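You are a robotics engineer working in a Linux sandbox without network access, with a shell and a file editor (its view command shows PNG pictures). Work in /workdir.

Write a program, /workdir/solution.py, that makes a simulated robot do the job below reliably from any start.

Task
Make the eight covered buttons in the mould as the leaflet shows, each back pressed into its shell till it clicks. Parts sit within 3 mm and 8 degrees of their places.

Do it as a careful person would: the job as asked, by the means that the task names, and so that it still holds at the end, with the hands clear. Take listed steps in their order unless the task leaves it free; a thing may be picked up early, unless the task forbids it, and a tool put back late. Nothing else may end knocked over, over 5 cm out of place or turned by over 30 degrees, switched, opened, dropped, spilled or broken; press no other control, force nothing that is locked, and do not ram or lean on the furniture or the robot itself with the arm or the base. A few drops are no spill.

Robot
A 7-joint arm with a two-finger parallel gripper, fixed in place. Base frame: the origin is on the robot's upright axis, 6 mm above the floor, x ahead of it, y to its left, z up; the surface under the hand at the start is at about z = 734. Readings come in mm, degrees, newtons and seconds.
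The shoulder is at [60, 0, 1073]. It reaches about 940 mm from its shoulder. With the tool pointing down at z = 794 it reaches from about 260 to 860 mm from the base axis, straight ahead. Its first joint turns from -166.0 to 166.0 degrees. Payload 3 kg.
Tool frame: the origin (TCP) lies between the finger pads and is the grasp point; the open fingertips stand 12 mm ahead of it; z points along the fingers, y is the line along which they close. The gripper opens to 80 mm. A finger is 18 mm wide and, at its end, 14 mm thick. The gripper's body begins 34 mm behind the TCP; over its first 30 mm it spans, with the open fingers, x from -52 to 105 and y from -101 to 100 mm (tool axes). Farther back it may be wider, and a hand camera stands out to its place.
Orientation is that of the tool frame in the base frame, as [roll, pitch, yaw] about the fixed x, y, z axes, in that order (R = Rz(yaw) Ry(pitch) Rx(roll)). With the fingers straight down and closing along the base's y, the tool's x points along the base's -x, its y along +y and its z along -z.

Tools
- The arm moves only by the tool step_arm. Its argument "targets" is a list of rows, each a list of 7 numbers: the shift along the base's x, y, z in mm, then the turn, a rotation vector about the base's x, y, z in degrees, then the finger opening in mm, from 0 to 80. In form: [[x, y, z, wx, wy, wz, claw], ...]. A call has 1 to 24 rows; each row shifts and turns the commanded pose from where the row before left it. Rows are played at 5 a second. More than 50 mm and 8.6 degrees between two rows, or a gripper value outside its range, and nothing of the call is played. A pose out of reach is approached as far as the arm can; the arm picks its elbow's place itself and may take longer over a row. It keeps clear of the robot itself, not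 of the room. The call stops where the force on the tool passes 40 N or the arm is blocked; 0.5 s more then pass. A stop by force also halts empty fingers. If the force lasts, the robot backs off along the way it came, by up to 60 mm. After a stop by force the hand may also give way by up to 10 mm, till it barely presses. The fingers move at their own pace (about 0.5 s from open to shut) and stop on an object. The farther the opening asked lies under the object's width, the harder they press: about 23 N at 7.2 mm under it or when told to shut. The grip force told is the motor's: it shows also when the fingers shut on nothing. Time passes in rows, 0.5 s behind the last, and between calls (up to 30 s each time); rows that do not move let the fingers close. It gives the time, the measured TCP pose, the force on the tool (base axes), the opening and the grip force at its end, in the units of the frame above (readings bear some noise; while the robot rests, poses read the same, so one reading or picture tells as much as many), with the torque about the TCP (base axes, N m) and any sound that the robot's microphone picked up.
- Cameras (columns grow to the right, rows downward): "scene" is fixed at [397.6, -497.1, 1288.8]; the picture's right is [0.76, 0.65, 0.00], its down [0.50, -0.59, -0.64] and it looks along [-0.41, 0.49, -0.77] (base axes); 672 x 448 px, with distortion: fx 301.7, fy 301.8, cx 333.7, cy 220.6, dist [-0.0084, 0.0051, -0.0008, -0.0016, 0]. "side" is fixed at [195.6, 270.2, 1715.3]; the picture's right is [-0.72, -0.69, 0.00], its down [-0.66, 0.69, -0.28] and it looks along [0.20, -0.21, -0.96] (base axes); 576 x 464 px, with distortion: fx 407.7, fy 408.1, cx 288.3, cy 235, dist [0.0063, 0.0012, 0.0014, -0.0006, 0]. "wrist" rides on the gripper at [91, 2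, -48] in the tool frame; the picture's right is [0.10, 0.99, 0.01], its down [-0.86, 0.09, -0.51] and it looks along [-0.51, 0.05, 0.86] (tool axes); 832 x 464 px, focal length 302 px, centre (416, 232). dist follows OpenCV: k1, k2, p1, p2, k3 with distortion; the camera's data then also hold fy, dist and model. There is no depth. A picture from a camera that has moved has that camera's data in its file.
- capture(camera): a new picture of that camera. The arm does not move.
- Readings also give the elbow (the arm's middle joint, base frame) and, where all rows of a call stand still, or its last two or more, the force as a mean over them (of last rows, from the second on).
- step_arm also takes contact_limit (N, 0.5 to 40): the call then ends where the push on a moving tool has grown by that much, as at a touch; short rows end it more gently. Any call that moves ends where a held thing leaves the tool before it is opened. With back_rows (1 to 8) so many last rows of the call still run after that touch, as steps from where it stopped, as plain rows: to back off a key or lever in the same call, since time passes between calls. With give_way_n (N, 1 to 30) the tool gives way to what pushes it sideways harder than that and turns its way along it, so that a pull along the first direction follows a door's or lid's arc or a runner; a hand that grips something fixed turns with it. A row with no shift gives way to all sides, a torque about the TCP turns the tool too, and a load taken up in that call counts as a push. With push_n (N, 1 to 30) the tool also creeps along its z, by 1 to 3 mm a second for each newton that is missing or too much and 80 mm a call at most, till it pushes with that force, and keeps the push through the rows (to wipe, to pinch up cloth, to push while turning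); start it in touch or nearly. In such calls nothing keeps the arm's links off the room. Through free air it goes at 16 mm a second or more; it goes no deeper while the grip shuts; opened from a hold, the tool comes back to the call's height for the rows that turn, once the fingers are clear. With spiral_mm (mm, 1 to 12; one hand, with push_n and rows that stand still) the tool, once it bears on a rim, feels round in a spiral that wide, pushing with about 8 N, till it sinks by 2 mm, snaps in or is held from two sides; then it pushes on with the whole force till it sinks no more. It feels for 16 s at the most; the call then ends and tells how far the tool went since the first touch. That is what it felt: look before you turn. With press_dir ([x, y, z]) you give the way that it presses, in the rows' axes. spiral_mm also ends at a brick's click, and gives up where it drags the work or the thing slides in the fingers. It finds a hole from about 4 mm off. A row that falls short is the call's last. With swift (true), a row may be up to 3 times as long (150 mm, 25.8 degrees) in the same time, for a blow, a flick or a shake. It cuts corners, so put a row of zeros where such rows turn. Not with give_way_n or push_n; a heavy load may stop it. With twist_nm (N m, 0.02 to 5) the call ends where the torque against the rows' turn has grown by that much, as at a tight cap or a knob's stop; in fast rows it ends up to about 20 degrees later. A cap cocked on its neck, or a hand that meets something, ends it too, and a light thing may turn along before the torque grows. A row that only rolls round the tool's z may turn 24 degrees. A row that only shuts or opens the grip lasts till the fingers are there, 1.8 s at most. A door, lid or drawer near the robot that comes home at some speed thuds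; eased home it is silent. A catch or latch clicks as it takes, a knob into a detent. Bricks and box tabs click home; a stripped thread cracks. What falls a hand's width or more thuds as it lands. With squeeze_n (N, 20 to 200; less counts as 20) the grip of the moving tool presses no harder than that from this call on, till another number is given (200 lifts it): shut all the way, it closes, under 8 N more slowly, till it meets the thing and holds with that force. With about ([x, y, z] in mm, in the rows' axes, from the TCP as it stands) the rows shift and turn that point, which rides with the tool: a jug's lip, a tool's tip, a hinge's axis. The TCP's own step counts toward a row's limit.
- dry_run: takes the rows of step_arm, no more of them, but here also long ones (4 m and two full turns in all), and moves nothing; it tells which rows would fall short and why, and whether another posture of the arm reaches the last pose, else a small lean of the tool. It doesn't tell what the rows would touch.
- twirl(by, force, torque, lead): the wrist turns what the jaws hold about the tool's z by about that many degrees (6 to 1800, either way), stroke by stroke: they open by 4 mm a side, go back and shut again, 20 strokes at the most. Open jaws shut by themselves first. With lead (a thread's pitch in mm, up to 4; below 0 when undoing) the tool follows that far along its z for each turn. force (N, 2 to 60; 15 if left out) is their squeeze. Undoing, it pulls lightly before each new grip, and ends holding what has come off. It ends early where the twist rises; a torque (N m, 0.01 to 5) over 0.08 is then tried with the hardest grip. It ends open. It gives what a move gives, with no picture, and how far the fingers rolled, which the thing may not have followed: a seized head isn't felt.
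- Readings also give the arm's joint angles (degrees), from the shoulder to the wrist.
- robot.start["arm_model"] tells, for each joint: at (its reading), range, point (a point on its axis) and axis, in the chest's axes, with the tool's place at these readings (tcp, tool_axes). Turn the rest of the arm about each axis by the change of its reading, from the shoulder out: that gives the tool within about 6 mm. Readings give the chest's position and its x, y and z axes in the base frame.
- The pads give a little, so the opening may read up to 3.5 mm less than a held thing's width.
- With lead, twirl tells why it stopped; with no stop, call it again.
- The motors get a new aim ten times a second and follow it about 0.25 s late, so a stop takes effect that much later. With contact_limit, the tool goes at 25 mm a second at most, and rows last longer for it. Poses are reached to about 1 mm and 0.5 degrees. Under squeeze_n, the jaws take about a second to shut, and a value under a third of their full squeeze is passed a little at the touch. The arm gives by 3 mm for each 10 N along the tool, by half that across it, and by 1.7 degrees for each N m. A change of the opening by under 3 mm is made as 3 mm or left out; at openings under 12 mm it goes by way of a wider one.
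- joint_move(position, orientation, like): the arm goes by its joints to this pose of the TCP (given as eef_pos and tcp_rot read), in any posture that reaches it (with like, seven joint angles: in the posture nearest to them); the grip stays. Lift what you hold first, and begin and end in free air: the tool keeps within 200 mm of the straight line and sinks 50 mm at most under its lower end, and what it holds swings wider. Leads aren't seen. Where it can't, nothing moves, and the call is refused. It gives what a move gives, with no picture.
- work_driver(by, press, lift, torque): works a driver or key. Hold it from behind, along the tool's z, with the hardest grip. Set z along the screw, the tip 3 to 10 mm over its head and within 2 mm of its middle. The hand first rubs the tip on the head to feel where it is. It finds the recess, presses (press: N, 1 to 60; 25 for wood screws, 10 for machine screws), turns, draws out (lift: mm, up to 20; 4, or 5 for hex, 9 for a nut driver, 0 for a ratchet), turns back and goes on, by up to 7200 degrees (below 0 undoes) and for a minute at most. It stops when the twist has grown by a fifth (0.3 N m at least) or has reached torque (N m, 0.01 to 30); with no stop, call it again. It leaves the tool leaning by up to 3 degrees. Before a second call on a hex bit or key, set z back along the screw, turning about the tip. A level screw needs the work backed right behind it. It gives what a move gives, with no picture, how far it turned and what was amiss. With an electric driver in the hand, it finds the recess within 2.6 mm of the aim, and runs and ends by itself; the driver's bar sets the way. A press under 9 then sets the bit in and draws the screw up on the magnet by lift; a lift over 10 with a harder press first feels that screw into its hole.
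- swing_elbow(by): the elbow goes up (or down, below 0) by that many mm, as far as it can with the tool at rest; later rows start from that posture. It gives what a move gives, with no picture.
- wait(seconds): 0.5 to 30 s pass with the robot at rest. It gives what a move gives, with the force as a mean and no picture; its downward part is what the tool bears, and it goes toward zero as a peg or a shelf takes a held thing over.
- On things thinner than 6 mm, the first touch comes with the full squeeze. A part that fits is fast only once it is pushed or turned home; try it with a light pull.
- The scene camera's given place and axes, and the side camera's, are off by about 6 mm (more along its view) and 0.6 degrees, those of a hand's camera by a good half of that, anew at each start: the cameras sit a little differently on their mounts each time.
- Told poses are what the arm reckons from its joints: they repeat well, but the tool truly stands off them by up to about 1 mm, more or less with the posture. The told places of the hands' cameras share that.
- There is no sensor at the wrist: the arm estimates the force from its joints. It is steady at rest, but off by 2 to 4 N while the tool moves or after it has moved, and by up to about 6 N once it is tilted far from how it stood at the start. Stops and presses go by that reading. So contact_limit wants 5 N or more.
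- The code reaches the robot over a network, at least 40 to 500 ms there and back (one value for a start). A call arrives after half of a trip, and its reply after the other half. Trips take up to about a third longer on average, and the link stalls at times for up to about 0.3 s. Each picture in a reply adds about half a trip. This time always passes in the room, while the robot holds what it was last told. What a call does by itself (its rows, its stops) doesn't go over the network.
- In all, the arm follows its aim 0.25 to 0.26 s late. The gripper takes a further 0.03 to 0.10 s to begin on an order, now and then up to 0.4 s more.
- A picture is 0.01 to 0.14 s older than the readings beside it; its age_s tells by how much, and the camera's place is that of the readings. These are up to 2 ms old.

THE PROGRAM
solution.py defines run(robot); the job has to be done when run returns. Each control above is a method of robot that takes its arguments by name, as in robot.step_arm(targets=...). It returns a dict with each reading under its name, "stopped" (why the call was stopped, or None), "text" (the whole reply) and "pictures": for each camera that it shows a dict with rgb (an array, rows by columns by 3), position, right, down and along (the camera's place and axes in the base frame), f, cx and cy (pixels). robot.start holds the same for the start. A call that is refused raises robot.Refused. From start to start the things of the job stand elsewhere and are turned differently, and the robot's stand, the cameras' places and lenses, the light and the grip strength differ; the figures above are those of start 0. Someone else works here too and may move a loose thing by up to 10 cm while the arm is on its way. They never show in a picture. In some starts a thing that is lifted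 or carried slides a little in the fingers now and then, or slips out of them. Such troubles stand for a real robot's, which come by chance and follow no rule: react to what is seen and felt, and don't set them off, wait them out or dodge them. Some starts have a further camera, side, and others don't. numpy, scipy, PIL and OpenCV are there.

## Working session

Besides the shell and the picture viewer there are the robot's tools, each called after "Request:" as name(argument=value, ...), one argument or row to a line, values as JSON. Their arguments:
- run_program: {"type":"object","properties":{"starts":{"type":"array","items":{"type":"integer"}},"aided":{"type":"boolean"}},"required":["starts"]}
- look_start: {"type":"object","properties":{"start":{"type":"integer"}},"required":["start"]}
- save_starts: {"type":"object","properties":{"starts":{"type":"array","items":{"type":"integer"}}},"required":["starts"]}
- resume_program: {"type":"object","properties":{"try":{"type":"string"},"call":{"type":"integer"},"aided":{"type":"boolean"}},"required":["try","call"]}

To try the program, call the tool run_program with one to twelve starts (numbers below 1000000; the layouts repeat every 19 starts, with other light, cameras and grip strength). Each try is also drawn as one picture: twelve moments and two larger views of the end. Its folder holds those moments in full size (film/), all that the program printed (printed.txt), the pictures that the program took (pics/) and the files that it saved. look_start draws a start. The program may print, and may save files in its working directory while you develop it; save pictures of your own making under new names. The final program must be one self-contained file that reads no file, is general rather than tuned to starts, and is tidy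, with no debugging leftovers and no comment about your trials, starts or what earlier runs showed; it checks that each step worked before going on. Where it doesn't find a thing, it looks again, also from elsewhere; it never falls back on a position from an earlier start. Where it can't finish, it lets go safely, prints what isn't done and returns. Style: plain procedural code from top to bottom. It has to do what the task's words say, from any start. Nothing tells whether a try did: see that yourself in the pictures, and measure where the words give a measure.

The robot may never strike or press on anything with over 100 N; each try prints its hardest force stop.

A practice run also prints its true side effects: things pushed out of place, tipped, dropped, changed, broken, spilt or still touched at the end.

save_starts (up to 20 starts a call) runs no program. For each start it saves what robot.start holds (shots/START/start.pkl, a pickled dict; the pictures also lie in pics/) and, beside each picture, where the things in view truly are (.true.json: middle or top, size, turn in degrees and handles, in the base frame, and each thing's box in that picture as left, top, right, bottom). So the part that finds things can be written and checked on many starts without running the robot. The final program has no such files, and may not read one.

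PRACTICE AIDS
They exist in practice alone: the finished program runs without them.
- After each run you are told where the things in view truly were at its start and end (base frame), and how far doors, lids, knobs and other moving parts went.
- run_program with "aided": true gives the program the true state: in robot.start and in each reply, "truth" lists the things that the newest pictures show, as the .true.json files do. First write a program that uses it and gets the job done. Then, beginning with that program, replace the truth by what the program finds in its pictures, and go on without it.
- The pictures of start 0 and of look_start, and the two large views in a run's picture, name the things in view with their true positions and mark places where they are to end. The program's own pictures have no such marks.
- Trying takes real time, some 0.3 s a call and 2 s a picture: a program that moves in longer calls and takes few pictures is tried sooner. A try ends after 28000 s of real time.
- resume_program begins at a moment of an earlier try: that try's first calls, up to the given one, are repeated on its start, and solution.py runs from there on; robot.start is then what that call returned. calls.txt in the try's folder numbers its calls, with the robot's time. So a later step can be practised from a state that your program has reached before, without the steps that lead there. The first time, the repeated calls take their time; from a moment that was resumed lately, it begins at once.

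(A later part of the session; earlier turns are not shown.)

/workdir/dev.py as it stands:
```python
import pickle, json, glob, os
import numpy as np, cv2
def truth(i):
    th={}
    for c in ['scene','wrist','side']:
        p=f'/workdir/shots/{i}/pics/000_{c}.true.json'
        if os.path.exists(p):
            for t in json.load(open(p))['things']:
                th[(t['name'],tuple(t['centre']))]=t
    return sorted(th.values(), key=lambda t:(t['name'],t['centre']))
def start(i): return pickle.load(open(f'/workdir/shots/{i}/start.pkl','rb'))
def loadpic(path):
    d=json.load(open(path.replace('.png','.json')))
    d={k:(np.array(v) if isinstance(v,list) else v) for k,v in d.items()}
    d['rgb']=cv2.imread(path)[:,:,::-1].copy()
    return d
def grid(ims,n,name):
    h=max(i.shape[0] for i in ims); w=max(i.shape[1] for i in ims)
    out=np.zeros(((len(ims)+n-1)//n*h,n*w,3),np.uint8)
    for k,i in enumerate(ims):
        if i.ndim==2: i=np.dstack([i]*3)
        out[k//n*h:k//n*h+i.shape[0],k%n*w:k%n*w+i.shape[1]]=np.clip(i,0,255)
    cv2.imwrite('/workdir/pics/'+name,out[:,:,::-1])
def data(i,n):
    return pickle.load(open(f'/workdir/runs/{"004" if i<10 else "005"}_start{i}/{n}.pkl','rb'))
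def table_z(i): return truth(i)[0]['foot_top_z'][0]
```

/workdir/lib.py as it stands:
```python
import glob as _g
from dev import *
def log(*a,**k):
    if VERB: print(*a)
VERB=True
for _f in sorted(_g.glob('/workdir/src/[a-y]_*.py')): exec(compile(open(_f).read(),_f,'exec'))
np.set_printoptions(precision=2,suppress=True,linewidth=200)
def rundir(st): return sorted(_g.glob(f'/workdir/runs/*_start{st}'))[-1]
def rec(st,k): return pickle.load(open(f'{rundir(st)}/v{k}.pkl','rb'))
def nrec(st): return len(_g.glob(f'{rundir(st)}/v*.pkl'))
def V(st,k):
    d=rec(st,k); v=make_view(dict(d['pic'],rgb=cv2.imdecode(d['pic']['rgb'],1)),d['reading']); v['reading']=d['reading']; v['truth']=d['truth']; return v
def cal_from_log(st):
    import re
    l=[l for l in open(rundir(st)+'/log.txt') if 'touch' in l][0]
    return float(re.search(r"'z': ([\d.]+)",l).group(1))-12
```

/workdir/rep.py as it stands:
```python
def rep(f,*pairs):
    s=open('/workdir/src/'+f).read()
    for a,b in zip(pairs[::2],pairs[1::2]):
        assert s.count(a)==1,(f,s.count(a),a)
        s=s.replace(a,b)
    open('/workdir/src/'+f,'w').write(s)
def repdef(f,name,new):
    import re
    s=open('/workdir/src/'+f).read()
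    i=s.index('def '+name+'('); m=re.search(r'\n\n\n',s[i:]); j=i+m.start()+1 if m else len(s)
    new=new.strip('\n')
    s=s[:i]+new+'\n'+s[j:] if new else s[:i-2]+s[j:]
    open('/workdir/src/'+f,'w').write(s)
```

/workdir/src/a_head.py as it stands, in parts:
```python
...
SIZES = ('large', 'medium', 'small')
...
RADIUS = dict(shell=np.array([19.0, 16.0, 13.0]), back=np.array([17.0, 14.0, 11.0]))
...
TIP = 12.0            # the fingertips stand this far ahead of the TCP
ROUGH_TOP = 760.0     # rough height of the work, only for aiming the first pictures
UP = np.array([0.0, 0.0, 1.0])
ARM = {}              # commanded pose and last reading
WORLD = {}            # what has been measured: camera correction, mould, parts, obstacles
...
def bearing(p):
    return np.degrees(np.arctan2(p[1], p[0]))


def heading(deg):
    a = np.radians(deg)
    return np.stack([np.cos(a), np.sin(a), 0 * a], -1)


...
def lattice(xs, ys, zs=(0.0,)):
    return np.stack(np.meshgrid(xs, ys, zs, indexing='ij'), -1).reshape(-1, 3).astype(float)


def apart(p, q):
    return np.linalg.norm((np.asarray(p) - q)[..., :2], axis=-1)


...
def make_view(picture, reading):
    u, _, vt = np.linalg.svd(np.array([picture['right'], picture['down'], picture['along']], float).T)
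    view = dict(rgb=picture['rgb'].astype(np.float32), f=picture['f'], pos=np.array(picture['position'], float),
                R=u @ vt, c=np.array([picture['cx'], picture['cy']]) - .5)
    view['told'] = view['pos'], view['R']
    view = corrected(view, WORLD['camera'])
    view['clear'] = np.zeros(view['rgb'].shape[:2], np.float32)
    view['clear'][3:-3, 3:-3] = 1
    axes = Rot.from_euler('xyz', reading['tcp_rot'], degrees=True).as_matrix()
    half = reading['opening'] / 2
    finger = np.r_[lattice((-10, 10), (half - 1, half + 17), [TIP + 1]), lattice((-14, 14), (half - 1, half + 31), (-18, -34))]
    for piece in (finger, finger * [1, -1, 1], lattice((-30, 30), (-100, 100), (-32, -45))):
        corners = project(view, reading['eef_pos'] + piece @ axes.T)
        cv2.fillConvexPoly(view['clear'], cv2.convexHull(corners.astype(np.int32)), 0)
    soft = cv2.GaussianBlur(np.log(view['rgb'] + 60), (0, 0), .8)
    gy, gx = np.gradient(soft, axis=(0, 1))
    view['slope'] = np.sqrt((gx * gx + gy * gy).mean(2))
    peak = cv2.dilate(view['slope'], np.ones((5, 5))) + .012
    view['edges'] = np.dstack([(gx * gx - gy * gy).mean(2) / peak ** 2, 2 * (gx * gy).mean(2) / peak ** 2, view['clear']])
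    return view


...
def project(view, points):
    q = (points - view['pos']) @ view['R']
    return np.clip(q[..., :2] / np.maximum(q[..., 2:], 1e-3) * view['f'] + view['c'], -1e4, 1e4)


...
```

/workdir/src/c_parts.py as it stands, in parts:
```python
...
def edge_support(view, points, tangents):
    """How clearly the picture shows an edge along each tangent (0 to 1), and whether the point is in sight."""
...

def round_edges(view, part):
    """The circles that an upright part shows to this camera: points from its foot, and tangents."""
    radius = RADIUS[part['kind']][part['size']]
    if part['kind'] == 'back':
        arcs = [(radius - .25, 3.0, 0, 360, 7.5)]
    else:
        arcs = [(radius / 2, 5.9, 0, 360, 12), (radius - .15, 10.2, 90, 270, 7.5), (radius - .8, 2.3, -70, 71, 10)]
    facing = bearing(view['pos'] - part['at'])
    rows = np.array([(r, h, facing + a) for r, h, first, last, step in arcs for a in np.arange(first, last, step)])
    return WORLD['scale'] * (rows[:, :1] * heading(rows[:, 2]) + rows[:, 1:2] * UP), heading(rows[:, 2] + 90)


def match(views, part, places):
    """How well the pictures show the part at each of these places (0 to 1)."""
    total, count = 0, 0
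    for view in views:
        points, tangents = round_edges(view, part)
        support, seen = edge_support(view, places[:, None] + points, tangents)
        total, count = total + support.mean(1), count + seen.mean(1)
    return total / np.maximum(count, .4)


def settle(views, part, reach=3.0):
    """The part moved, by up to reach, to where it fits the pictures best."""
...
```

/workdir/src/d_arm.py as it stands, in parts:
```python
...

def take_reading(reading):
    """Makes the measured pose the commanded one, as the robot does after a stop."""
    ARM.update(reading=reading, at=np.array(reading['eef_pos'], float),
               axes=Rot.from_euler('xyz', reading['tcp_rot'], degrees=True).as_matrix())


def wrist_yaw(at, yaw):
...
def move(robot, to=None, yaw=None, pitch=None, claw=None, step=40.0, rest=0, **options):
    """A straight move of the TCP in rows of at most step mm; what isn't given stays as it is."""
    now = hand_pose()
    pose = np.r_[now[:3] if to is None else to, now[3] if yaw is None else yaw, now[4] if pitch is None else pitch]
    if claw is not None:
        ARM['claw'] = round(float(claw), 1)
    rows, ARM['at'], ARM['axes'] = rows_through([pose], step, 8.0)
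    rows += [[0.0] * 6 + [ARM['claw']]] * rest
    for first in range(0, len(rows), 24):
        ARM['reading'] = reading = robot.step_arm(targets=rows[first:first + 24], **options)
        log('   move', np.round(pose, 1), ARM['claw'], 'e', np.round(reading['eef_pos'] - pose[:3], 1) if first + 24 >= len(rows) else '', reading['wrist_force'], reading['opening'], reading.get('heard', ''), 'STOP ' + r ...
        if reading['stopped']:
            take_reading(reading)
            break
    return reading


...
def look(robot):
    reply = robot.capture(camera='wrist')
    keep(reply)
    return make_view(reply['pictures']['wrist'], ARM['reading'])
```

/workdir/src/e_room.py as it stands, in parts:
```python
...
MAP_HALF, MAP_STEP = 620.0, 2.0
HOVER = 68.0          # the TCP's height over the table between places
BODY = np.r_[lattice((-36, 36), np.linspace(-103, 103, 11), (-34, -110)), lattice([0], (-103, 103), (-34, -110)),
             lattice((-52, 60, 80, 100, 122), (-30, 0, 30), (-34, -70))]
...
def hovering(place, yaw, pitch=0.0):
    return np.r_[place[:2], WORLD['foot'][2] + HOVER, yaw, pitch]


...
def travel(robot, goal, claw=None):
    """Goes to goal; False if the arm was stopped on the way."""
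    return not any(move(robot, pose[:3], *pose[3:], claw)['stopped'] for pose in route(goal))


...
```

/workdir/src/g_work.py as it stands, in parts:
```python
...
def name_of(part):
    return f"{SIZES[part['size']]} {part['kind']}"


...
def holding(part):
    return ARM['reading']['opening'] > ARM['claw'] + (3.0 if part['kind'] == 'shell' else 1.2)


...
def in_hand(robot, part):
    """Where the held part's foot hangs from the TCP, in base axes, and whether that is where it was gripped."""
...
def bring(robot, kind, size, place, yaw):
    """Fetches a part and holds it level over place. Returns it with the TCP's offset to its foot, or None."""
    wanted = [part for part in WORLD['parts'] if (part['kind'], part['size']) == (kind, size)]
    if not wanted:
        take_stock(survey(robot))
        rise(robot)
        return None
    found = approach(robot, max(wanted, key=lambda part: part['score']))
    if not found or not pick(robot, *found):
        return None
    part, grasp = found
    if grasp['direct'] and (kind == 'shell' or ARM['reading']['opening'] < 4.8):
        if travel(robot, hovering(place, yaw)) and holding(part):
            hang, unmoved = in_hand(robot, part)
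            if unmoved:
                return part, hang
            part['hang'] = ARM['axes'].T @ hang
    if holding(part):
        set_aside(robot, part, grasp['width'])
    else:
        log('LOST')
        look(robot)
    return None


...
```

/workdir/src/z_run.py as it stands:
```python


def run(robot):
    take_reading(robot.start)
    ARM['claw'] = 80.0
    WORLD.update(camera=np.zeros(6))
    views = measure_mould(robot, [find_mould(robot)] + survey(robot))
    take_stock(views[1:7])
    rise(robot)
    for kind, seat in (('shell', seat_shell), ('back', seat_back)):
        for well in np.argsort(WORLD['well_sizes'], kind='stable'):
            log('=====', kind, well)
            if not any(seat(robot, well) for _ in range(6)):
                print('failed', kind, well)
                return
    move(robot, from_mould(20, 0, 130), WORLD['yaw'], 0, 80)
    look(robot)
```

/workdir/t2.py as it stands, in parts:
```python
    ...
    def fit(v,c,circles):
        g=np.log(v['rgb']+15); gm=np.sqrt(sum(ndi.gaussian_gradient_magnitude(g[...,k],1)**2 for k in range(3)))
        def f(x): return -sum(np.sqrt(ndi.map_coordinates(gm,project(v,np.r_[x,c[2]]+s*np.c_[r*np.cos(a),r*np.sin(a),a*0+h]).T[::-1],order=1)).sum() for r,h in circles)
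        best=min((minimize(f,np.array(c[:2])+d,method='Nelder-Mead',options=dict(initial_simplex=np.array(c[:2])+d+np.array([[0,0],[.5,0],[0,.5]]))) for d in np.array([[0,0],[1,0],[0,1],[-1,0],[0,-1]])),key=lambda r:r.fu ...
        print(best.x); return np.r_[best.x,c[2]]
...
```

```bash
cd /workdir; cat >> lib.py <<'E'
def events(st,word):
    k=0; out=[]
    for l in open(rundir(st)+'/log.txt'):
        if ' picture ' in l: k=int(l.split()[-1])
        elif word in l: out.append((k,l.strip()))
    return out
def LV(st,k):
    WORLD.clear(); WORLD.update(rec(st,k)['world']); return V(st,k)
def crop(v,c,pts=(),k=4,w=400,h=360):
    u=project(v,c); M=np.array([[k,0,w/2-k*u[0]],[0,k,h/2-k*u[1]]])
    im=cv2.warpAffine(v['rgb']*(.75+.25*v['clear'][...,None]),M,(w,h),flags=cv2.INTER_CUBIC); im=np.clip(im,0,255)**.8*255**.2
    for P,col in pts:
        for p in project(v,P): cv2.circle(im,tuple(np.round(M@np.r_[p,1]).astype(int)),1,col,-1)
    return im
def Rt(v): return Rot.from_euler('xyz',v['reading']['tcp_rot'],degrees=True).as_matrix()
E
cat > t6.py <<'E'
from lib import *
ims=[]
for st in (105,106,107,108):
    ev=events(st,'in hand')
    for n,(k,l) in enumerate(ev):
        v=LV(st,k); tcp=np.array(v['reading']['eef_pos']); t=min(v['truth'],key=lambda t:np.linalg.norm(tcp-t['centre']))
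        if 'back' in l: print(st,k,l[4:110],'|',(Rt(v).T@(t['centre']-tcp)).round(1),t['tilt'])
        if n in (0,7,9,len(ev)-1):
            p=dict(kind=t['name'].split()[2],size=SIZES.index(t['name'].split()[0]),at=tcp-16.7*UP)
            ims.append(crop(v,p['at']+5*UP,[(p['at']+round_edges(v,p)[0],(255,0,0))],3))
grid(ims,4,'t.png')
E
python3 t6.py
```

```text
105 38 in hand large back free [1.2 0.2 2.6] 0.73 level [3.78 0.25 0.  ] 0.68 | [1.6 0.4 9.3] 0
105 40 in hand large back free [-1.6  0.4  4.2] 0.68 level [2.73 0.39 0.  ] 0.63 | [0.3 0.1 9. ] 0
105 42 in hand large back free [-2.4 -0.   4.2] 0.71 level [2.04 0.05 0.  ] 0.68 | [ 0.5 -0.3  9. ] 0
105 47 in hand large back free [-0.2 -0.   2.6] 0.7 level [2.58 0.09 0.  ] 0.63 | [0.6 0.5 9.1] 0
105 49 in hand large back free [-1.2 -0.2  3.6] 0.72 level [-0.99 -0.19 -0.  ] 0.62 | [-0.1  0.2  9.9] 0
105 54 in hand large back free [-3.2 -0.   2.2] 0.66 level [ 2.79  0.06 -0.  ] 0.65 | [0.5 0.2 9.1] 0
105 56 in hand large back free [ 0.4 -0.2  2. ] 0.7 level [ 2.52 -0.33 -0.  ] 0.64 | [1.1 0.2 9.1] 0
105 58 in hand large back free [-5.6  0.2  4.2] 0.67 level [2.82 0.27 0.  ] 0.62 | [0.  0.8 8.9] 0
105 60 in hand large back free [-8.2 -0.4  6.6] 0.64 level [-0.69 -0.34 -0.  ] 0.65 | [ 1.1 -0.2  8.9] 0
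105 63 in hand medium back free [-3.2  0.   4.8] 0.61 level [2.04 0.05 0.  ] 0.54 | [0.3 0.4 9. ] 0
105 66 in hand medium back free [0.8 0.2 2.4] 0.63 level [3.54 0.07 0.  ] 0.58 | [0.5 0.5 9.1] 0
105 68 in hand medium back free [-8.4 -0.2  6.8] 0.61 level [-0.15 -0.3  -0.  ] 0.51 | [ 0.3 -0.5  9.5] 0
105 72 in hand medium back free [-0.   0.2  3.4] 0.6 level [3.87 0.13 0.  ] 0.56 | [0.9 0.1 9.6] 0
105 74 in hand medium back free [0.6 0.  2.6] 0.63 level [ 3.42 -0.02 -0.  ] 0.59 | [0.4 0.1 9.2] 0
105 76 in hand medium back free [-1.6 -0.2  4.6] 0.76 level [ 3.72 -0.17 -0.  ] 0.64 | [-0.2  0.2 13.1] 0
105 78 in hand medium back free [-3.6 -0.6  6.8] 0.64 level [ 3.97 -0.74 -0.  ] 0.62 | [ 1.2 -0.8  9.3] 0
105 80 in hand medium back free [-5.6 -0.2  7.4] 0.61 level [ 2.64 -0.24 -0.  ] 0.51 | [0.  0.1 9.2] 0
106 40 in hand large back free [-4.2  0.4  5.8] 0.68 level [ 2.29 -0.52 -0.  ] 0.63 | [-0.2 -0.2  9.8] 0
106 43 in hand large back free [-1.8  0.4  4.4] 0.72 level [ 3.02 -0.34 -0.  ] 0.64 | [-0.3  0.1  9.1] 0
106 45 in hand large back free [-4.   0.6  5.8] 0.7 level [ 2.4  -0.34 -0.  ] 0.58 | [-0.6  0.1  9.5] 0
106 50 in hand large back free [-4.4  0.6  6. ] 0.66 level [-1.75  0.19  0.  ] 0.6 | [-0.8  0.3  9.3] 0
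106 53 in hand medium back free [-6.4  0.8  7.4] 0.62 level [ 2.15  0.06 -0.  ] 0.47 | [0.3 0.4 8.5] 1
106 56 in hand medium back free [-2.6 -0.2  5.6] 0.62 level [-0.   -0.62 -0.  ] 0.56 | [ 1.4 -0.7  9.4] 0
106 59 in hand medium back free [-0.8  0.2  3.8] 0.65 level [-0.36  0.22  0.  ] 0.53 | [ 0.4 -0.1 10. ] 1
106 62 in hand small back free [-7.   0.2  8.6] 0.72 level [ 3.74 -0.78 -0.  ] 0.55 | [ 0.5 -0.8  8.9] 0
106 66 in hand small back free [-6.6  0.   7.4] 0.65 level [ 2.65 -0.74 -0.  ] 0.49 | [-0.7 -0.2  9.3] 0
106 68 in hand small back free [-6.4  0.2  7.8] 0.69 level [ 3.16 -0.92 -0.  ] 0.58 | [-0.2 -0.6  9.1] 0
106 71 in hand small back free [-5.  -0.6  6.4] 0.65 level [ 2.98 -1.43 -0.  ] 0.5 | [ 0.4 -1.   9. ] 1
106 73 in hand small back free [-5.6  0.4  7.8] 0.73 level [ 3.82 -0.45 -0.  ] 0.58 | [ 1.3 -0.2  9.2] 0
107 37 in hand large back free [2.  0.6 0.6] 0.67 level [-0.9   0.54 -0.  ] 0.59 | [0.2 0.4 9.6] 0
107 41 in hand large back free [-1.2  0.   3.4] 0.71 level [ 2.11  0.31 -0.  ] 0.62 | [0.6 0.6 9.6] 0
107 44 in hand large back free [0.4 0.  1.8] 0.7 level [-1.23 -0.31  0.  ] 0.57 | [0.6 0.4 9.9] 0
107 47 in hand medium back free [-1.6 -0.6  0.4] 0.77 level [-1.18 -0.51  0.  ] 0.76 | [ 1.3  0.1 13.9] 3
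107 51 in hand medium back free [-0.6 -0.2  3. ] 0.68 level [-1.23 -0.31  0.  ] 0.79 | [ 0.3  0.4 14.3] 1
107 54 in hand medium back free [-1.6 -0.8  0.6] 0.78 level [-1.13 -0.72  0.  ] 0.76 | [ 0.1 -0.1 14.1] 1
107 57 in hand medium back free [ 0.6 -0.2  1.8] 0.71 level [-1.16 -0.18  0.  ] 0.81 | [ 1.   1.  14.1] 1
107 62 in hand small back free [-5.2 -0.2  7.6] 0.69 level [3.06 0.44 0.  ] 0.54 | [1.5 0.7 9.7] 0
107 64 in hand small back free [-6.4 -0.6  7.8] 0.47 level [ 2.42 -0.05  0.  ] 0.43 | [-0.7  0.6  9.6] 0
107 67 in hand small back free [0.8 0.  2.2] 0.62 level [3.19 0.36 0.  ] 0.58 | [ 0.2 -0.1 10.6] 0
107 69 in hand small back free [-5.6 -0.6  7.2] 0.67 level [ 2.34 -0.18  0.  ] 0.54 | [0.3 0.6 9.3] 1
108 38 in hand large back free [-4.2 -0.4  5. ] 0.68 level [ 1.21 -0.08 -0.  ] 0.6 | [0.5 0.  9.8] 0
108 41 in hand large back free [-6.2 -0.6  3.8] 0.57 level [-1.46 -0.3   0.  ] 0.57 | [ 0.3 -0.6 10.8] 0
108 44 in hand large back free [-4.   0.   6.2] 0.63 level [ 2.79  0.13 -0.  ] 0.58 | [ 1.3 -0.  10.6] 0
108 46 in hand large back free [-4.  -0.6  2.2] 0.58 level [-1.41 -0.5   0.  ] 0.58 | [ 0.1 -0.  10.3] 0
108 49 in hand medium back free [-8.  -0.8  8.6] 0.68 level [ 2.33 -0.28 -0.  ] 0.54 | [ 1.  -0.1 10.2] 0
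108 52 in hand medium back free [-6.4 -0.2  7.4] 0.61 level [ 2.25  0.13 -0.  ] 0.52 | [ 1.  -0.8 10.9] 0
108 55 in hand medium back free [-7.8 -0.6  8.4] 0.66 level [ 1.87 -0.16 -0.  ] 0.55 | [ 1.   0.2 10.1] 0
108 58 in hand small back free [-6.4  0.   7.8] 0.66 level [ 2.99  0.18 -0.  ] 0.55 | [ 0.9  0.1 10.2] 1
108 60 in hand small back free [-6.8  0.2  7.4] 0.56 level [ 2.49  0.51 -0.  ] 0.44 | [ 0.7  0.2 10.3] 0
108 63 in hand small back free [-8.8  0.   8.8] 0.59 level [ 1.87  0.38 -0.  ] 0.49 | [ 0.2  0.2 10.5] 0
108 66 in hand small back free [-6.4 -0.4  7. ] 0.63 level [ 2.25  0.13 -0.  ] 0.54 | [ 0.9 -0.1 10.3] 0
```

View /workdir/pics/t.png

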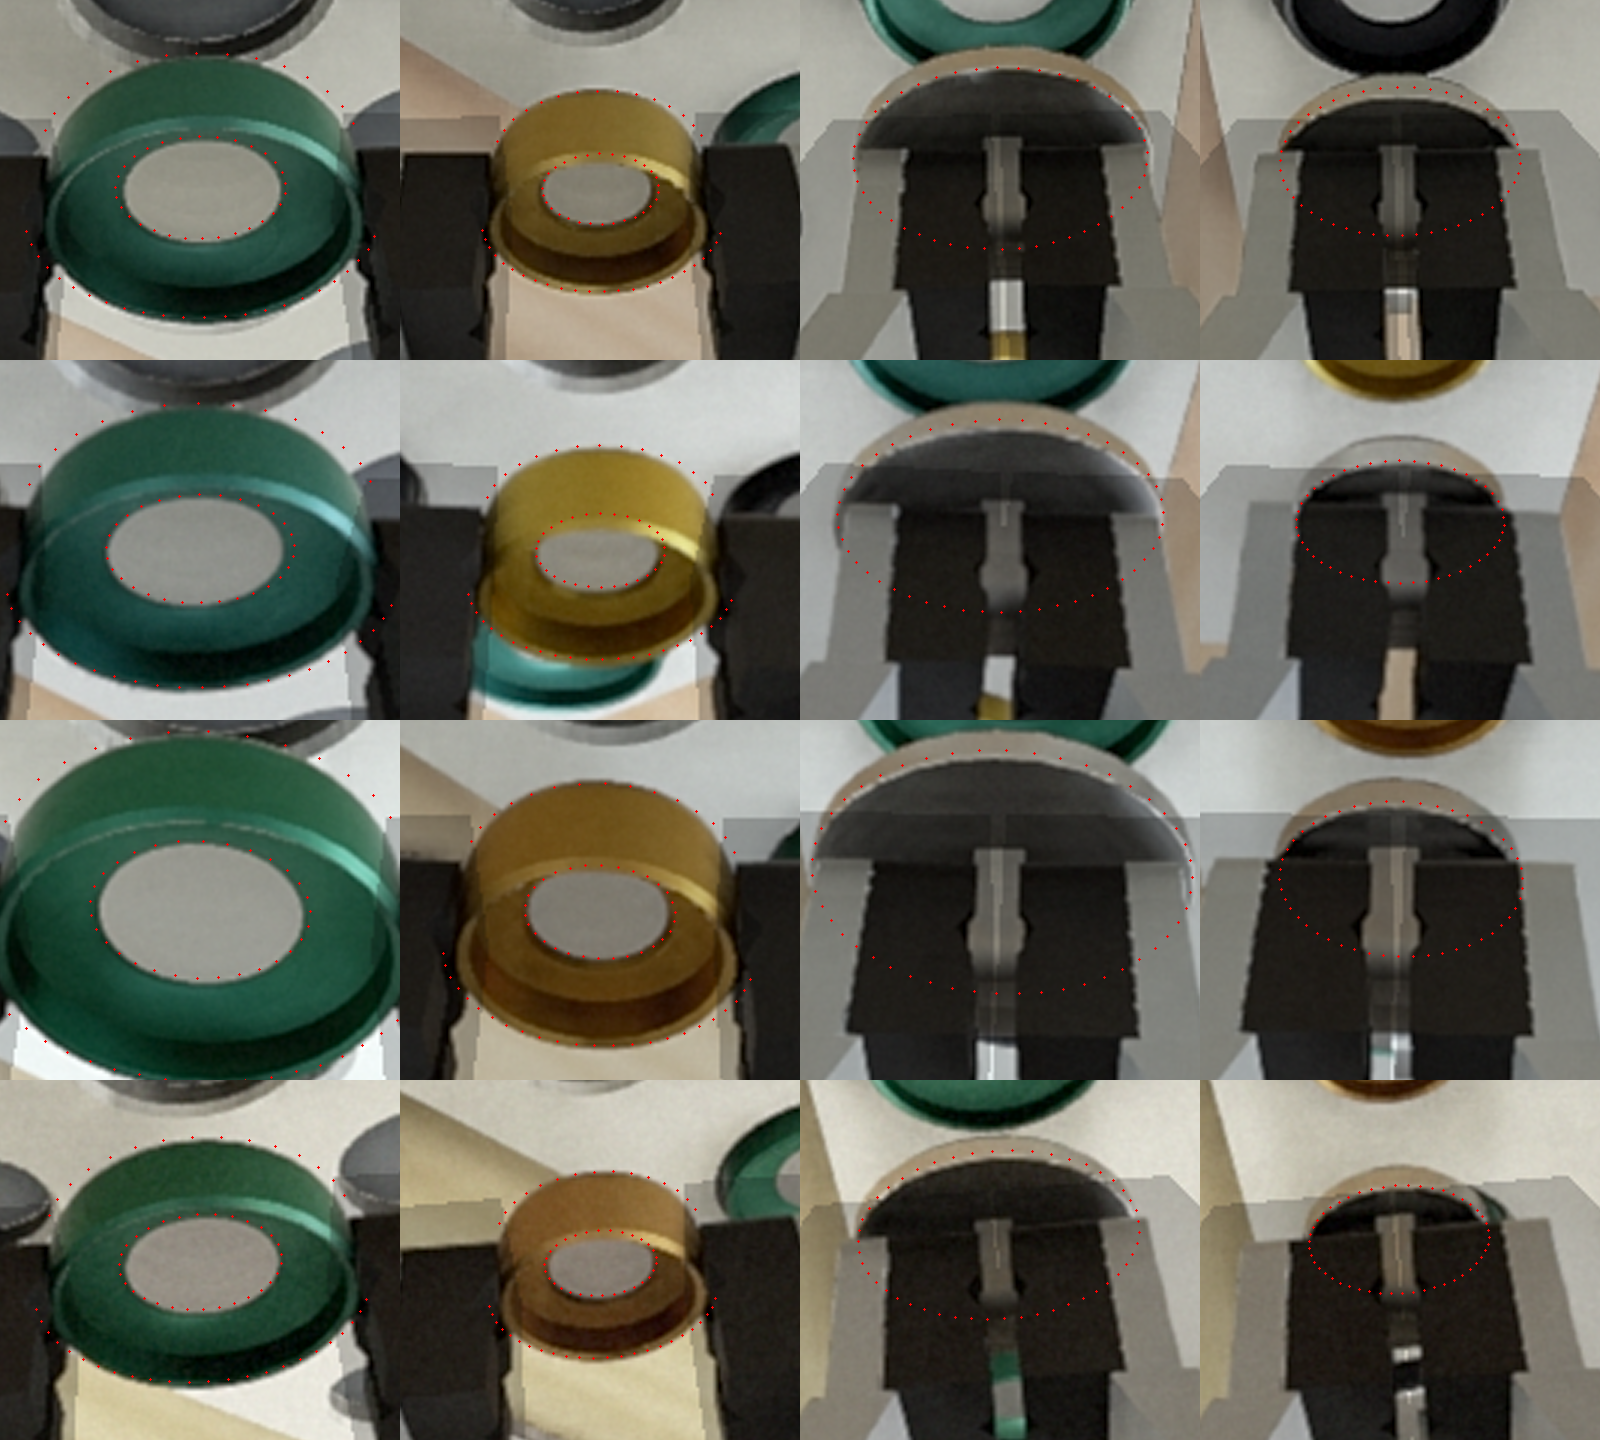

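```bash
cd /workdir; grep -B9 -A16 "picture 51" runs/010_start107/log.txt | cut -c1-150; grep -B7 "picture 76" runs/010_start105/log.txt | cut -c1-150;  grep -B7 "picture 54" runs/010_start107/log.txt | cut -c1-150
```

```text
488    move [417.4 -31.2 816.5  88.    0. ] 12.0 e [1.1 0.1 4.8] [-2.4, 2.4, 1.4] 12.1  
488    picture 50
488 near [('medium back', array([417.38, -30.86, 748.53]), 84.0, 0.76, 0.51, array([0.83, 0.98, 0.77, 1.  ]))]
488 plan {'pose': array([417.4, -30.9, 765.3,  84. ,   0. ]), 'width': 12.0, 'direct': True, 'cost': 1.5, 'gap': 20, 'room': 26.3}
491    move [417.4 -30.9 783.3  84.    0. ] 12.0 e [1.1 0.6 4.9] [-0.2, 2.0, 1.0] 12.1  
494    move [417.4 -30.9 765.3  84.   -0. ] 12.0 e [0.9 0.2 5.3] [-0.4, 1.8, 2.2] 12.1  
495    move [417.4 -30.9 765.3  84.   -0. ] 0.0 e [0.9 0.2 5.5] [-0.3, 1.9, 2.5] 3.2  
496    move [417.4 -30.9 816.5  84.   -0. ] 0.0 e [0.6 0.5 4.8] [0.7, -0.9, 1.1] 3.2  
499    move [ 382.9 -244.9  816.5   59.     0. ] 0.0 e [1.5 1.1 4.8] [-0.4, 0.3, 1.1] 3.2  
499    picture 51
499 in hand medium back free [-0.6 -0.2  3. ] 0.68 level [-1.23 -0.31  0.  ] 0.79
502    move [ 383.  -244.7  799.5   59.    -0. ] 0.0 e [ 1.1 -0.   4.3] [1.1, 2.3, 2.6] 3.2  
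504    move [ 383.  -244.7  799.5   59.    -0. ] 0.0 e [1.1 0.  4.3] [1.0, 2.2, 2.6] 3.2  
506    move [ 383.  -244.7  797.5   59.    -0. ] 0.0 e [0.8 0.1 4.6] [0.8, 1.5, 2.3] 3.2  
508    move [ 383.  -244.7  795.5   59.    -0. ] 0.0 e [0.8 0.1 5.1] [1.2, 1.4, 1.6] 3.2  
509    move [ 383.  -244.7  793.5   59.    -0. ] 0.0 e [1.  0.  5.1] [1.0, 0.8, 2.9] 3.2  
511    move [ 383.  -244.7  791.5   59.    -0. ] 0.0 e [0.6 0.2 4.8] [0.8, 0.1, 2.1] 3.2  
513    move [ 383.  -244.7  789.5   59.    -0. ] 0.0 e [0.7 0.  5.1] [-1.2, 0.5, 3.8] 3.2  
514    move [ 383.  -244.7  787.5   59.    -0. ] 0.0 e [ 0.8 -0.1  6.8] [-1.6, 0.6, 9.6] 3.2  
516    move [ 383.  -244.7  785.5   59.    -0. ] 0.0 e [ 0.9 -0.2  8.7] [-3.1, 1.5, 16.1] 3.2  
518    move [ 383.  -244.7  783.5   59.    -0. ] 0.0 e [0.4 0.1 9.4] [-5.8, 2.4, 20.5] 3.2 snap 
518 press {'z': 792.9, 'push': 17.9, 'clicked': True} 793.5489500647288
520    move [ 383.  -244.7  792.9   59.    -0. ] 0.0 e [0.7 0.1 4.4] [-0.6, 0.7, 0.4] 3.2  
521    move [ 383.  -244.7  792.9   59.    -0. ] 14.0 e [0.8 0.  4.6] [-0.5, 0.7, 0.5] 14.2  
523    move [ 383.  -244.7  816.5   59.    -0. ] 14.0 e [0.7 0.4 4.5] [-1.1, 1.0, 1.2] 14.2  
523    picture 52
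684 near [('medium back', array([257.  , 644.43, 747.33]), 144.0, 0.68, 0.47, array([0.82, 0.98, 0.76, 1.  ]))]
684 plan {'pose': array([257. , 644.4, 764.1, 144. ,   0. ]), 'width': 12.0, 'direct': True, 'cost': 0.6, 'gap': 20, 'room': 83.7}
686    move [257.  644.4 782.1 144.    0. ] 12.0 e [-0.  -0.3 -0.1] [-1.3, -3.2, -0.6] 12.4  
688    move [ 257.   644.4  764.1 -216.     0. ] 12.0 e [ 0.6  0.1 -0.4] [-0.3, -2.3, 0.2] 12.4  
689    move [ 257.   644.4  764.1 -216.     0. ] 0.0 e [ 0.6 -0.  -0.3] [0.1, -1.9, -0.2] 3.4  
691    move [ 257.   644.4  815.3 -216.     0. ] 0.0 e [-0.  -0.4  0.1] [0.7, -2.5, -2.9] 3.4  
692    move [386.8 543.8 815.3 127.5   0. ] 0.0 e [ 0.5 -0.8 -0.2] [0.3, -0.4, -2.3] 3.4  
692    picture 76
527 near [('medium back', array([608.18,  27.49, 748.53]), 114.0, 0.76, 0.52, array([0.84, 0.98, 0.78, 1.  ]))]
527 plan {'pose': array([608.2,  27.5, 765.3, 459. ,   0. ]), 'width': 15.8, 'direct': True, 'cost': 10.2, 'gap': 20, 'room': 9.1}
530    move [608.2  27.5 783.3 459.    0. ] 15.8 e [1.4 0.  5.1] [0.0, 0.9, 2.2] 14.2  
532    move [ 608.2   27.5  765.3 -261.    -0. ] 15.8 e [ 0.8 -0.1  5.1] [-0.2, 0.4, 1.4] 14.2  
534    move [ 608.2   27.5  765.3 -261.    -0. ] 0.0 e [ 0.8 -0.2  5.3] [-0.3, 0.5, 1.7] 3.2  
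535    move [ 608.2   27.5  816.5 -261.    -0. ] 0.0 e [0.3 0.  4.7] [-1.9, 3.1, 1.3] 3.2  
537    move [ 447.5 -137.1  816.5   59.     0. ] 0.0 e [0.3 0.3 4.6] [-0.5, 1.2, 2.8] 3.2  
537    picture 54
```

```bash
cd /workdir; grep -B16 -A3 "picture 45" runs/010_start107/log.txt | cut -c1-150; sed -n 285,300p runs/010_start107/calls.txt | cut -c1-250; python3 - <<'E'
from lib import *
print(rec(107,45)['reading'])
print(rec(107,46)['reading']['text'])
E
```

```text
370    move [546.5 -72.7 765.3 -20.   -0. ] 0.0 e [ 0.1 -0.1  0.1] [-1.3, 0.7, 3.6] 3.6  
372    move [546.5 -72.7 816.5 -20.   -0. ] 0.0 e [ 0.2  0.1 -0.2] [-0.4, 2.1, -0.6] 3.6  
375    move [ 501.4 -169.4  816.5   59.     0. ] 0.0 e [ 0.2 -0.3  0.4] [-1.3, 3.1, 1.1] 3.6  
375    picture 44
375 in hand large back free [0.4 0.  1.8] 0.7 level [-1.23 -0.31  0.  ] 0.57
377    move [ 501.4 -169.4  794.1   59.    -0. ] 0.0 e [ 0.1  0.3 -0.1] [-0.8, 1.3, 1.4] 3.6  
379    move [ 501.4 -169.4  794.1   59.    -0. ] 0.0 e [-0.   0.2  0. ] [-0.9, 1.3, 1.2] 3.6  
380    move [ 501.4 -169.4  792.1   59.    -0. ] 0.0 e [-0.2 -0.2 -0.1] [-0.9, 2.7, 1.8] 3.6  
382    move [ 501.4 -169.4  790.1   59.    -0. ] 0.0 e [ 0.3 -0.4  1.3] [-1.2, 2.8, 4.8] 3.6  
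384    move [ 501.4 -169.4  788.1   59.    -0. ] 0.0 e [ 0.6 -0.3  3.2] [-0.9, 2.5, 8.8] 3.6  
386    move [ 501.4 -169.4  786.1   59.    -0. ] 0.0 e [1.  0.2 4.9] [-2.2, 4.0, 13.4] 3.6  
388    move [ 501.4 -169.4  784.1   59.    -0. ] 0.0 e [1.1 0.4 5.4] [-2.2, -0.1, 2.5] 3.6 snap 
388 press {'z': 789.5, 'push': 1.3, 'clicked': True} 788.1491119998694
389    move [ 501.4 -169.4  789.5   59.    -0. ] 0.0 e [0.8 0.5 4.3] [-1.5, -0.1, -0.1] 3.6  
391    move [ 501.4 -169.4  789.5   59.    -0. ] 14.0 e [1.  0.5 4.3] [-1.5, -0.1, 0.0] 13.7  
392    move [ 501.4 -169.4  816.5   59.    -0. ] 14.0 e [0.9 0.6 5.1] [-0.8, -0.4, 0.7] 13.7  
392    picture 45
392 in well back 7 [0.6 0.6 0. ] 0.55 0.9531664830147974 True [0.91 0.98 0.48 0.12]
392 ===== back 1
392 plan {'pose': array([437.5, -75. , 765.3,  52. ,   0. ]), 'width': 14.5, 'direct': True, 'cost': 5.0, 'gap': 4.4, 'room': 68.1}
285 462.7 s step_arm
286 464.6 s step_arm
287 465.1 s dry_run
288 466.7 s step_arm
289 468.4 s step_arm
290 469.9 s step_arm
291 471.6 s step_arm
292 473.3 s step_arm
293 475.1 s step_arm
294 476.9 s step_arm
295 478.6 s step_arm
296 479.9 s step_arm
297 481.6 s step_arm
298 482.2 s dry_run
299 483.8 s step_arm
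300 484.3 s capture
{'stopped': None, 'text': "time: 392.2\neef_pos: [502.3, -168.8, 821.6]\ntcp_rot: [-179.5, 0.1, -121.2]\nwrist_force: [-0.8, -0.4, 0.7]\nft_torque: [0.22, -0.28, -0.01]\nopening: 13.7\nfinger_force: 0.1\njoint angles: [-40.7, 16.8, 17.7, 142.3, -13.7, 21.8, -69.9]\nelbow: [202.7, -89.0, 1353.1]\njoints allow a turn about the tool's z of: [240.0, -170.0]\nchest position: [-0.0, -0.1, 1073.1]\nchest axes: [[1.0, 0.0, 0.0], [0.0, 1.0, 0.0], [0.0, 0.0, 1.0]]", 'time': 392.2, 'eef_pos': [502.3, -168.8, 821.6], 'tcp_rot': [-179.5, 0.1, -121.2], 'wrist_force': [-0.8, -0.4, 0.7], 'ft_torque': [0.22, -0.28, -0.01], 'opening': 13.7, 'finger_force': 0.1, 'joint angles': [-40.7, 16.8, 17.7, 142.3, -13.7, 21.8, -69.9], 'elbow': [202.7, -89.0, 1353.1], "joints allow a turn about the tool's z of": [240.0, -170.0], 'chest position': [-0.0, -0.1, 1073.1], 'chest axes': [[1.0, 0.0, 0.0], [0.0, 1.0, 0.0], [0.0, 0.0, 1.0]]}
time: 394.9
eef_pos: [438.3, -74.5, 820.8]
tcp_rot: [-179.5, 0.0, -128.2]
wrist_force: [-1.4, 0.7, 1.2]
ft_torque: [0.3, -0.26, -0.08]
opening: 13.7
finger_force: 0.0
joint angles: [-34.1, 7.1, 20.5, 158.4, -10.7, 14.7, -55.1]
elbow: [172.0, -41.1, 1377.0]
joints allow a turn about the tool's z of: [180.0, -190.0]
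chest position: [-0.1, -0.0, 1073.1]
chest axes: [[1.0, 0.0, 0.0], [0.0, 1.0, -0.0001], [0.0, 0.0001, 1.0]]
```

```bash
cd /workdir; python3 - <<'E'
from rep import *
rep('a_head.py',"np.r_[lattice((-10, 10), (half - 1, half + 17), [TIP + 1]), lattice((-14, 14), (half - 1, half + 31), (-18, -34))]",
"np.r_[lattice((-9, 9), (half - 1, half + 17), [TIP - 1]), lattice((-14, 14), (half - 1, half + 31), (-18, -34))]")
E
cat > t5.py <<'E'
from lib import *
from scipy.optimize import minimize
import re
VERB=False
A=np.arange(0,360,7.5); DR=np.arange(-3.5,1.01,.1); H=np.arange(-1,13.01,.2)
acc={}; res={}
def add(v,c,kind,size,tag):
    R=RADIUS[kind][size]; s=WORLD['scale']
    for side in (0,180):
        a=bearing(v['pos']-c)+side+np.arange(-84,86,7.); g=lattice(DR,H)
        P=c+s*((R+g[:,0])[:,None,None]*heading(a)+g[:,1][:,None,None]*UP)
        sup,seen=edge_support(v,P,heading(a+90))
        acc.setdefault((tag,kind,side,size),[]).append((sup.sum(1)/np.maximum(seen.sum(1),10)).reshape(len(DR),len(H)))
for st in (105,106,107,108):
    LV(st,13); sv=[V(st,k) for k in range(2,12)]; s=WORLD['scale']
    T0={tuple(t['centre']) for t in truth(st%19)}
    for k,l in events(st,' near '):
        v=V(st,k); tcp=np.array(v['reading']['eef_pos']); t=min(v['truth'],key=lambda t:apart(tcp,t['centre']))
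        if tuple(t['centre']) not in T0: continue
        kind=t['name'].split()[2]; size=SIZES.index(t['name'].split()[0]); at=np.r_[t['centre'][:2],WORLD['foot'][2]]; R=RADIUS[kind][size]
        us=[u for u in sv if edge_support(u,(at+22*heading(A))[None],heading(A))[1].all() and apart(at,u['pos'])<.8*(u['pos'][2]-at[2])]
        r0,h0=(R/2,5.9) if kind=='shell' else (R-.25,3)
        p=settle([v],dict(kind=kind,size=size,at=at))
        f=lambda x:-sum(edge_support(u,(p['at']+[x[0],x[1],0]+s*((r0+x[3])*heading(A)+(h0+x[2])*UP))[None],heading(A+90))[0].mean()*(2 if u is v else 1) for u in us+[v])
        x=minimize(f,np.zeros(4),method='Nelder-Mead',options=dict(initial_simplex=np.r_[np.zeros((1,4)),.4*np.eye(4)],xatol=.02,fatol=.001)).x
        res.setdefault((kind,size),[]).append([h0+x[2],r0+x[3],*(Rt(v).T@(p['at']-at))[:2]])
        add(v,p['at'],kind,size,'hover')
    for k,l in events(st,'in hand'):
        v=V(st,k); tcp=np.array(v['reading']['eef_pos']); t=min(v['truth'],key=lambda t:np.linalg.norm(tcp-t['centre']))
        kind=t['name'].split()[2]; size=SIZES.index(t['name'].split()[0])
        if tcp[2]-t['centre'][2]>12: continue
        at=tcp-16.7*UP
        if kind=='shell': at=settle([v],dict(kind=kind,size=size,at=at))['at']
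        add(v,at,kind,size,'hand')
for k in sorted(res): print(k,len(res[k]),np.median(res[k],0),np.std(res[k],0))
for k in sorted(acc):
    m=np.mean(acc[k],0); pk=(m==ndi.maximum_filter(m,11))&(m>.75*m.max())&(m>.3)
    print(k,len(acc[k]),[(round(float(DR[i]),2),round(float(H[j]),1),round(float(m[i,j]),2)) for i,j in zip(*np.nonzero(pk))])
E
python3 t5.py
```

```text
('back', 0) 11 [ 3.39 16.99 -0.67 -0.02] [0.38 0.13 0.46 0.5 ]
('back', 1) 11 [ 3.59 13.95 -0.18 -0.08] [0.31 0.1  0.38 0.37]
('back', 2) 6 [ 3.71 10.96 -0.26 -0.  ] [0.32 0.06 0.51 0.47]
('shell', 0) 12 [ 5.91  9.73  0.07 -0.14] [0.25 0.05 0.68 0.27]
('shell', 1) 10 [ 6.11  8.34 -0.26 -0.2 ] [0.11 0.05 0.48 0.28]
('shell', 2) 7 [ 6.03  6.55 -0.01 -0.25] [0.17 0.08 0.5  0.46]
('hand', 'back', 0, 0) 20 [(-0.5, 0.4, 0.53), (-0.5, 3.6, 0.62)]
('hand', 'back', 0, 1) 13 [(-0.8, 3.0, 0.59), (-0.4, 0.2, 0.47)]
('hand', 'back', 0, 2) 13 [(-0.4, -0.0, 0.5), (-0.3, 3.4, 0.57), (0.8, 4.4, 0.58)]
('hand', 'back', 180, 0) 20 []
('hand', 'back', 180, 1) 13 []
('hand', 'back', 180, 2) 13 []
('hand', 'shell', 0, 0) 12 [(-2.2, 1.2, 0.59), (-2.2, 9.8, 0.5), (-0.9, 9.4, 0.51)]
('hand', 'shell', 0, 1) 12 [(-2.0, 1.2, 0.76), (-1.9, 10.4, 0.58)]
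('hand', 'shell', 0, 2) 7 [(-1.7, 1.4, 0.74)]
('hand', 'shell', 180, 0) 12 [(-3.1, 7.6, 0.62), (-2.7, 11.6, 0.77)]
('hand', 'shell', 180, 1) 12 [(-2.7, 11.6, 0.81)]
('hand', 'shell', 180, 2) 7 [(-2.6, 7.4, 0.7), (-2.1, 11.4, 0.71), (0.7, 9.0, 0.67)]
('hover', 'back', 0, 0) 11 [(0.0, 3.0, 0.81)]
('hover', 'back', 0, 1) 11 [(0.0, 3.0, 0.81)]
('hover', 'back', 0, 2) 6 [(0.0, 3.2, 0.79)]
('hover', 'back', 180, 0) 11 [(0.1, 3.2, 0.78)]
('hover', 'back', 180, 1) 11 [(-0.1, 3.4, 0.74)]
('hover', 'back', 180, 2) 6 [(0.2, 3.0, 0.55)]
('hover', 'shell', 0, 0) 12 [(-1.1, -1.0, 0.53), (-0.8, 3.0, 0.58), (-0.7, 9.0, 0.62), (-0.7, 11.4, 0.63), (1.0, 0.6, 0.52)]
('hover', 'shell', 0, 1) 10 [(-0.6, 3.0, 0.71), (-0.2, 12.2, 0.55), (-0.1, 10.0, 0.59)]
('hover', 'shell', 0, 2) 7 [(-0.5, 2.8, 0.61), (-0.2, 9.8, 0.65), (1.0, 0.6, 0.61)]
('hover', 'shell', 180, 0) 12 [(-2.4, 12.0, 0.79), (-1.8, 7.4, 0.69), (-0.5, 10.0, 0.74)]
('hover', 'shell', 180, 1) 10 [(-0.2, 10.0, 0.87)]
('hover', 'shell', 180, 2) 7 [(-1.8, 10.6, 0.81)]
```

```bash
cd /workdir; python3 - <<'E'
from rep import *
repdef('c_parts.py','round_edges','''
def round_edges(view, part):
    """The arcs that an upright part shows to this camera: points from its foot, and tangents."""
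    radius, ray = RADIUS[part['kind']][part['size']], view['pos'] - part['at']
    if part['kind'] == 'shell':
        arcs = [(radius / 2 + .15, 6.0, 0, 360, 12), (radius - 1.7, 1.5, -70, 71, 10),
                (radius - .3, 10.1, 105, 256, 12.5), (radius - 1.8, 10.7, 90, 271, 12)]
    elif apart(ray, 0) > 1.15 * ray[2]:
        arcs = [(radius - .2, 3.2, 0, 360, 7.5), (radius - .4, .2, -75, 76, 7.5)]
    else:
        arcs = [(radius, 3.1, 0, 360, 7.5)]
    rows = np.array([(r, h, bearing(ray) + a) for r, h, first, last, step in arcs for a in np.arange(first, last, step)])
    return WORLD['scale'] * (rows[:, :1] * heading(rows[:, 2]) + rows[:, 1:2] * UP), heading(rows[:, 2] + 90)
''')
rep('c_parts.py',"np.maximum(count, .4)","np.maximum(count, .45)")
rep('d_arm.py','''def take_reading(reading):
    """Makes the measured pose the commanded one, as the robot does after a stop."""
    ARM.update(reading=reading, at=np.array(reading['eef_pos'], float),
               axes=Rot.from_euler('xyz', reading['tcp_rot'], degrees=True).as_matrix())
''','''def take_reading(reading, share=1.0):
    """Draws the pose that is kept as the commanded one toward the measured one; a stop or a jolt resets the robot's."""
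    slip = Rot.from_euler('xyz', reading['tcp_rot'], degrees=True) * Rot.from_matrix(ARM['axes'].T)
    ARM.update(reading=reading, at=ARM['at'] + share * (reading['eef_pos'] - ARM['at']),
               axes=Rot.from_rotvec(share * slip.as_rotvec()).as_matrix() @ ARM['axes'])
''','''            take_reading(reading)
            break
    return reading
''','''            take_reading(reading)
            return reading
    if 'foot' not in WORLD or pose[2] > WORLD['foot'][2] + HOVER - 5:
        take_reading(reading, 1.0 if np.linalg.norm(reading['eef_pos'] - ARM['at']) > 2.2 else .25)
    return reading
''',"reading.get('heard', ''), 'STOP '","""{k: v for k, v in reading.items() if k not in ('stopped', 'text', 'time', 'eef_pos', 'tcp_rot', 'wrist_force', 'ft_torque', 'opening', 'finger_force', 'joint angles', 'elbow', "joints allow a turn about the tool's z of", 'chest position', 'chest axes', 'truth', 'pictures', 'mean force')} or '', 'STOP '""")
rep('e_room.py',"HOVER = 68.0          # the TCP's height over the table between places\n","")
rep('a_head.py',"ROUGH_TOP =","HOVER = 68.0          # the TCP's height over the table between places\nROUGH_TOP =")
rep('z_run.py',"""    take_reading(robot.start)
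    ARM['claw'] = 80.0
""","""    ARM.update(at=np.zeros(3), axes=np.eye(3), claw=80.0)
    take_reading(robot.start)
""")
repdef('g_work.py','in_hand','''
def sits_as_gripped(view, part):
    """Whether the held part shows where it was gripped, and so has not slid in the fingers."""
    expected = ARM['reading']['eef_pos'] + ARM['axes'] @ part['hang']
    shifts = lattice(np.arange(-12, 12, .25), np.arange(-1.5, 1.6, .5))
    score = match([view], dict(part, at=expected), expected + shifts @ ARM['axes'].T)
    log('in hand', name_of(part), shifts[score.argmax()], score.max().round(2), score[abs(shifts[:, 0]) < 1.8].max().round(2), 'hang', part['hang'])
    return score[abs(shifts[:, 0]) < 1.8].max() > max(.35, .9 * score.max())
''')
rep('g_work.py',"""        if travel(robot, hovering(place, yaw)) and holding(part):
            hang, unmoved = in_hand(robot, part)
            if unmoved:
                return part, hang
            part['hang'] = ARM['axes'].T @ hang
""","""        if travel(robot, hovering(place, yaw)) and holding(part) and sits_as_gripped(look(robot), part):
            return part, ARM['axes'] @ part['hang']
""")
E
cat > t6.py <<'E'
from lib import *
import lib
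out=[]
lib.log=lambda *a: out.append(a)
for st in (105,106,107,108):
    r=[]
    for n,(k,l) in enumerate(events(st,'in hand')):
        v=LV(st,k); tcp=np.array(v['reading']['eef_pos']); t=min(v['truth'],key=lambda t:np.linalg.norm(tcp-t['centre']))
        ARM.update(reading=v['reading'],axes=Rt(v))
        p=dict(kind=t['name'].split()[2],size=SIZES.index(t['name'].split()[0]),hang=np.array([0,0,16.7]))
        ok=sits_as_gripped(v,p); a=out[-1]; d=Rt(v).T@(t['centre']-tcp)
        r.append(f"{p['kind'][0]}{p['size']} {a[2][0]:.1f} {a[3]:.2f}"+('' if ok else f'(NO {a[4]:.2f} true {d.round()})'))
    print(st,'; '.join(r))
E
python3 t6.py
```

```text
105 s0 -1.0 0.56; s0 1.0 0.56; s0 0.0 0.55; s1 -0.8 0.63; s1 -0.8 0.67; s1 -0.2 0.67; s2 -0.5 0.56; s2 0.2 0.61; b0 0.5 0.64; b0 0.0 0.67; b0 -0.8 0.68; b0 -0.2 0.67; b0 0.0 0.64; b0 -0.5 0.64; b0 -0.2 0.63; b0 -0.8 0.68; b0 -0.2 0.65; b1 -1.5 0.67; b1 0.0 0.65; b1 -0.2 0.64; b1 -0.5 0.63; b1 0.0 0.67; b1 3.2 0.60(NO 0.50 true [-0.  0. 13.]); b1 0.5 0.68; b1 -1.5 0.65
106 s0 -1.0 0.59; s0 4.0 0.47(NO 0.27 true [-1. -1. 14.]); s0 -1.0 0.60; s0 -1.2 0.62; s1 -1.8 0.74; s1 0.8 0.58; s1 -0.5 0.72; s2 -0.8 0.63; s2 0.2 0.64; b0 -1.0 0.61; b0 -0.8 0.66; b0 -1.2 0.66; b0 -1.2 0.64; b1 -1.2 0.64; b1 0.5 0.64; b1 0.2 0.67; b2 0.2 0.68; b2 -1.0 0.68; b2 0.0 0.69; b2 -1.0 0.67; b2 0.0 0.68
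107 s0 -0.5 0.53; s0 -0.8 0.56; s0 -2.8 0.56(NO 0.37 true [-1. -0. 11.]); s1 -1.2 0.59; s1 -1.2 0.63; s1 -0.8 0.64; s2 -1.5 0.55; s2 0.0 0.57; b0 -0.5 0.64; b0 -0.8 0.65; b0 -0.5 0.64; b1 4.8 0.58(NO 0.48 true [ 1.  0. 14.]); b1 5.0 0.56(NO 0.48 true [ 0.  0. 14.]); b1 4.5 0.56(NO 0.50 true [ 0. -0. 14.]); b1 5.0 0.57(NO 0.50 true [ 1.  1. 14.]); b2 0.5 0.64; b2 -2.0 0.62; b2 0.2 0.70; b2 -0.5 0.70
108 s0 -0.8 0.71; s0 -1.5 0.68; s0 -2.8 0.69(NO 0.46 true [-1. -1. 11.]); s1 -0.5 0.72; s1 -3.0 0.74(NO 0.37 true [ 0. -0. 10.]); s1 -1.5 0.73; s2 -0.2 0.60; s2 -0.2 0.65; b0 -1.2 0.68; b0 -1.0 0.66; b0 -0.2 0.63; b0 -0.8 0.59; b1 -0.8 0.69; b1 0.0 0.61; b1 -0.8 0.64; b2 0.5 0.71; b2 -0.8 0.71; b2 -0.5 0.73; b2 -0.2 0.68
```

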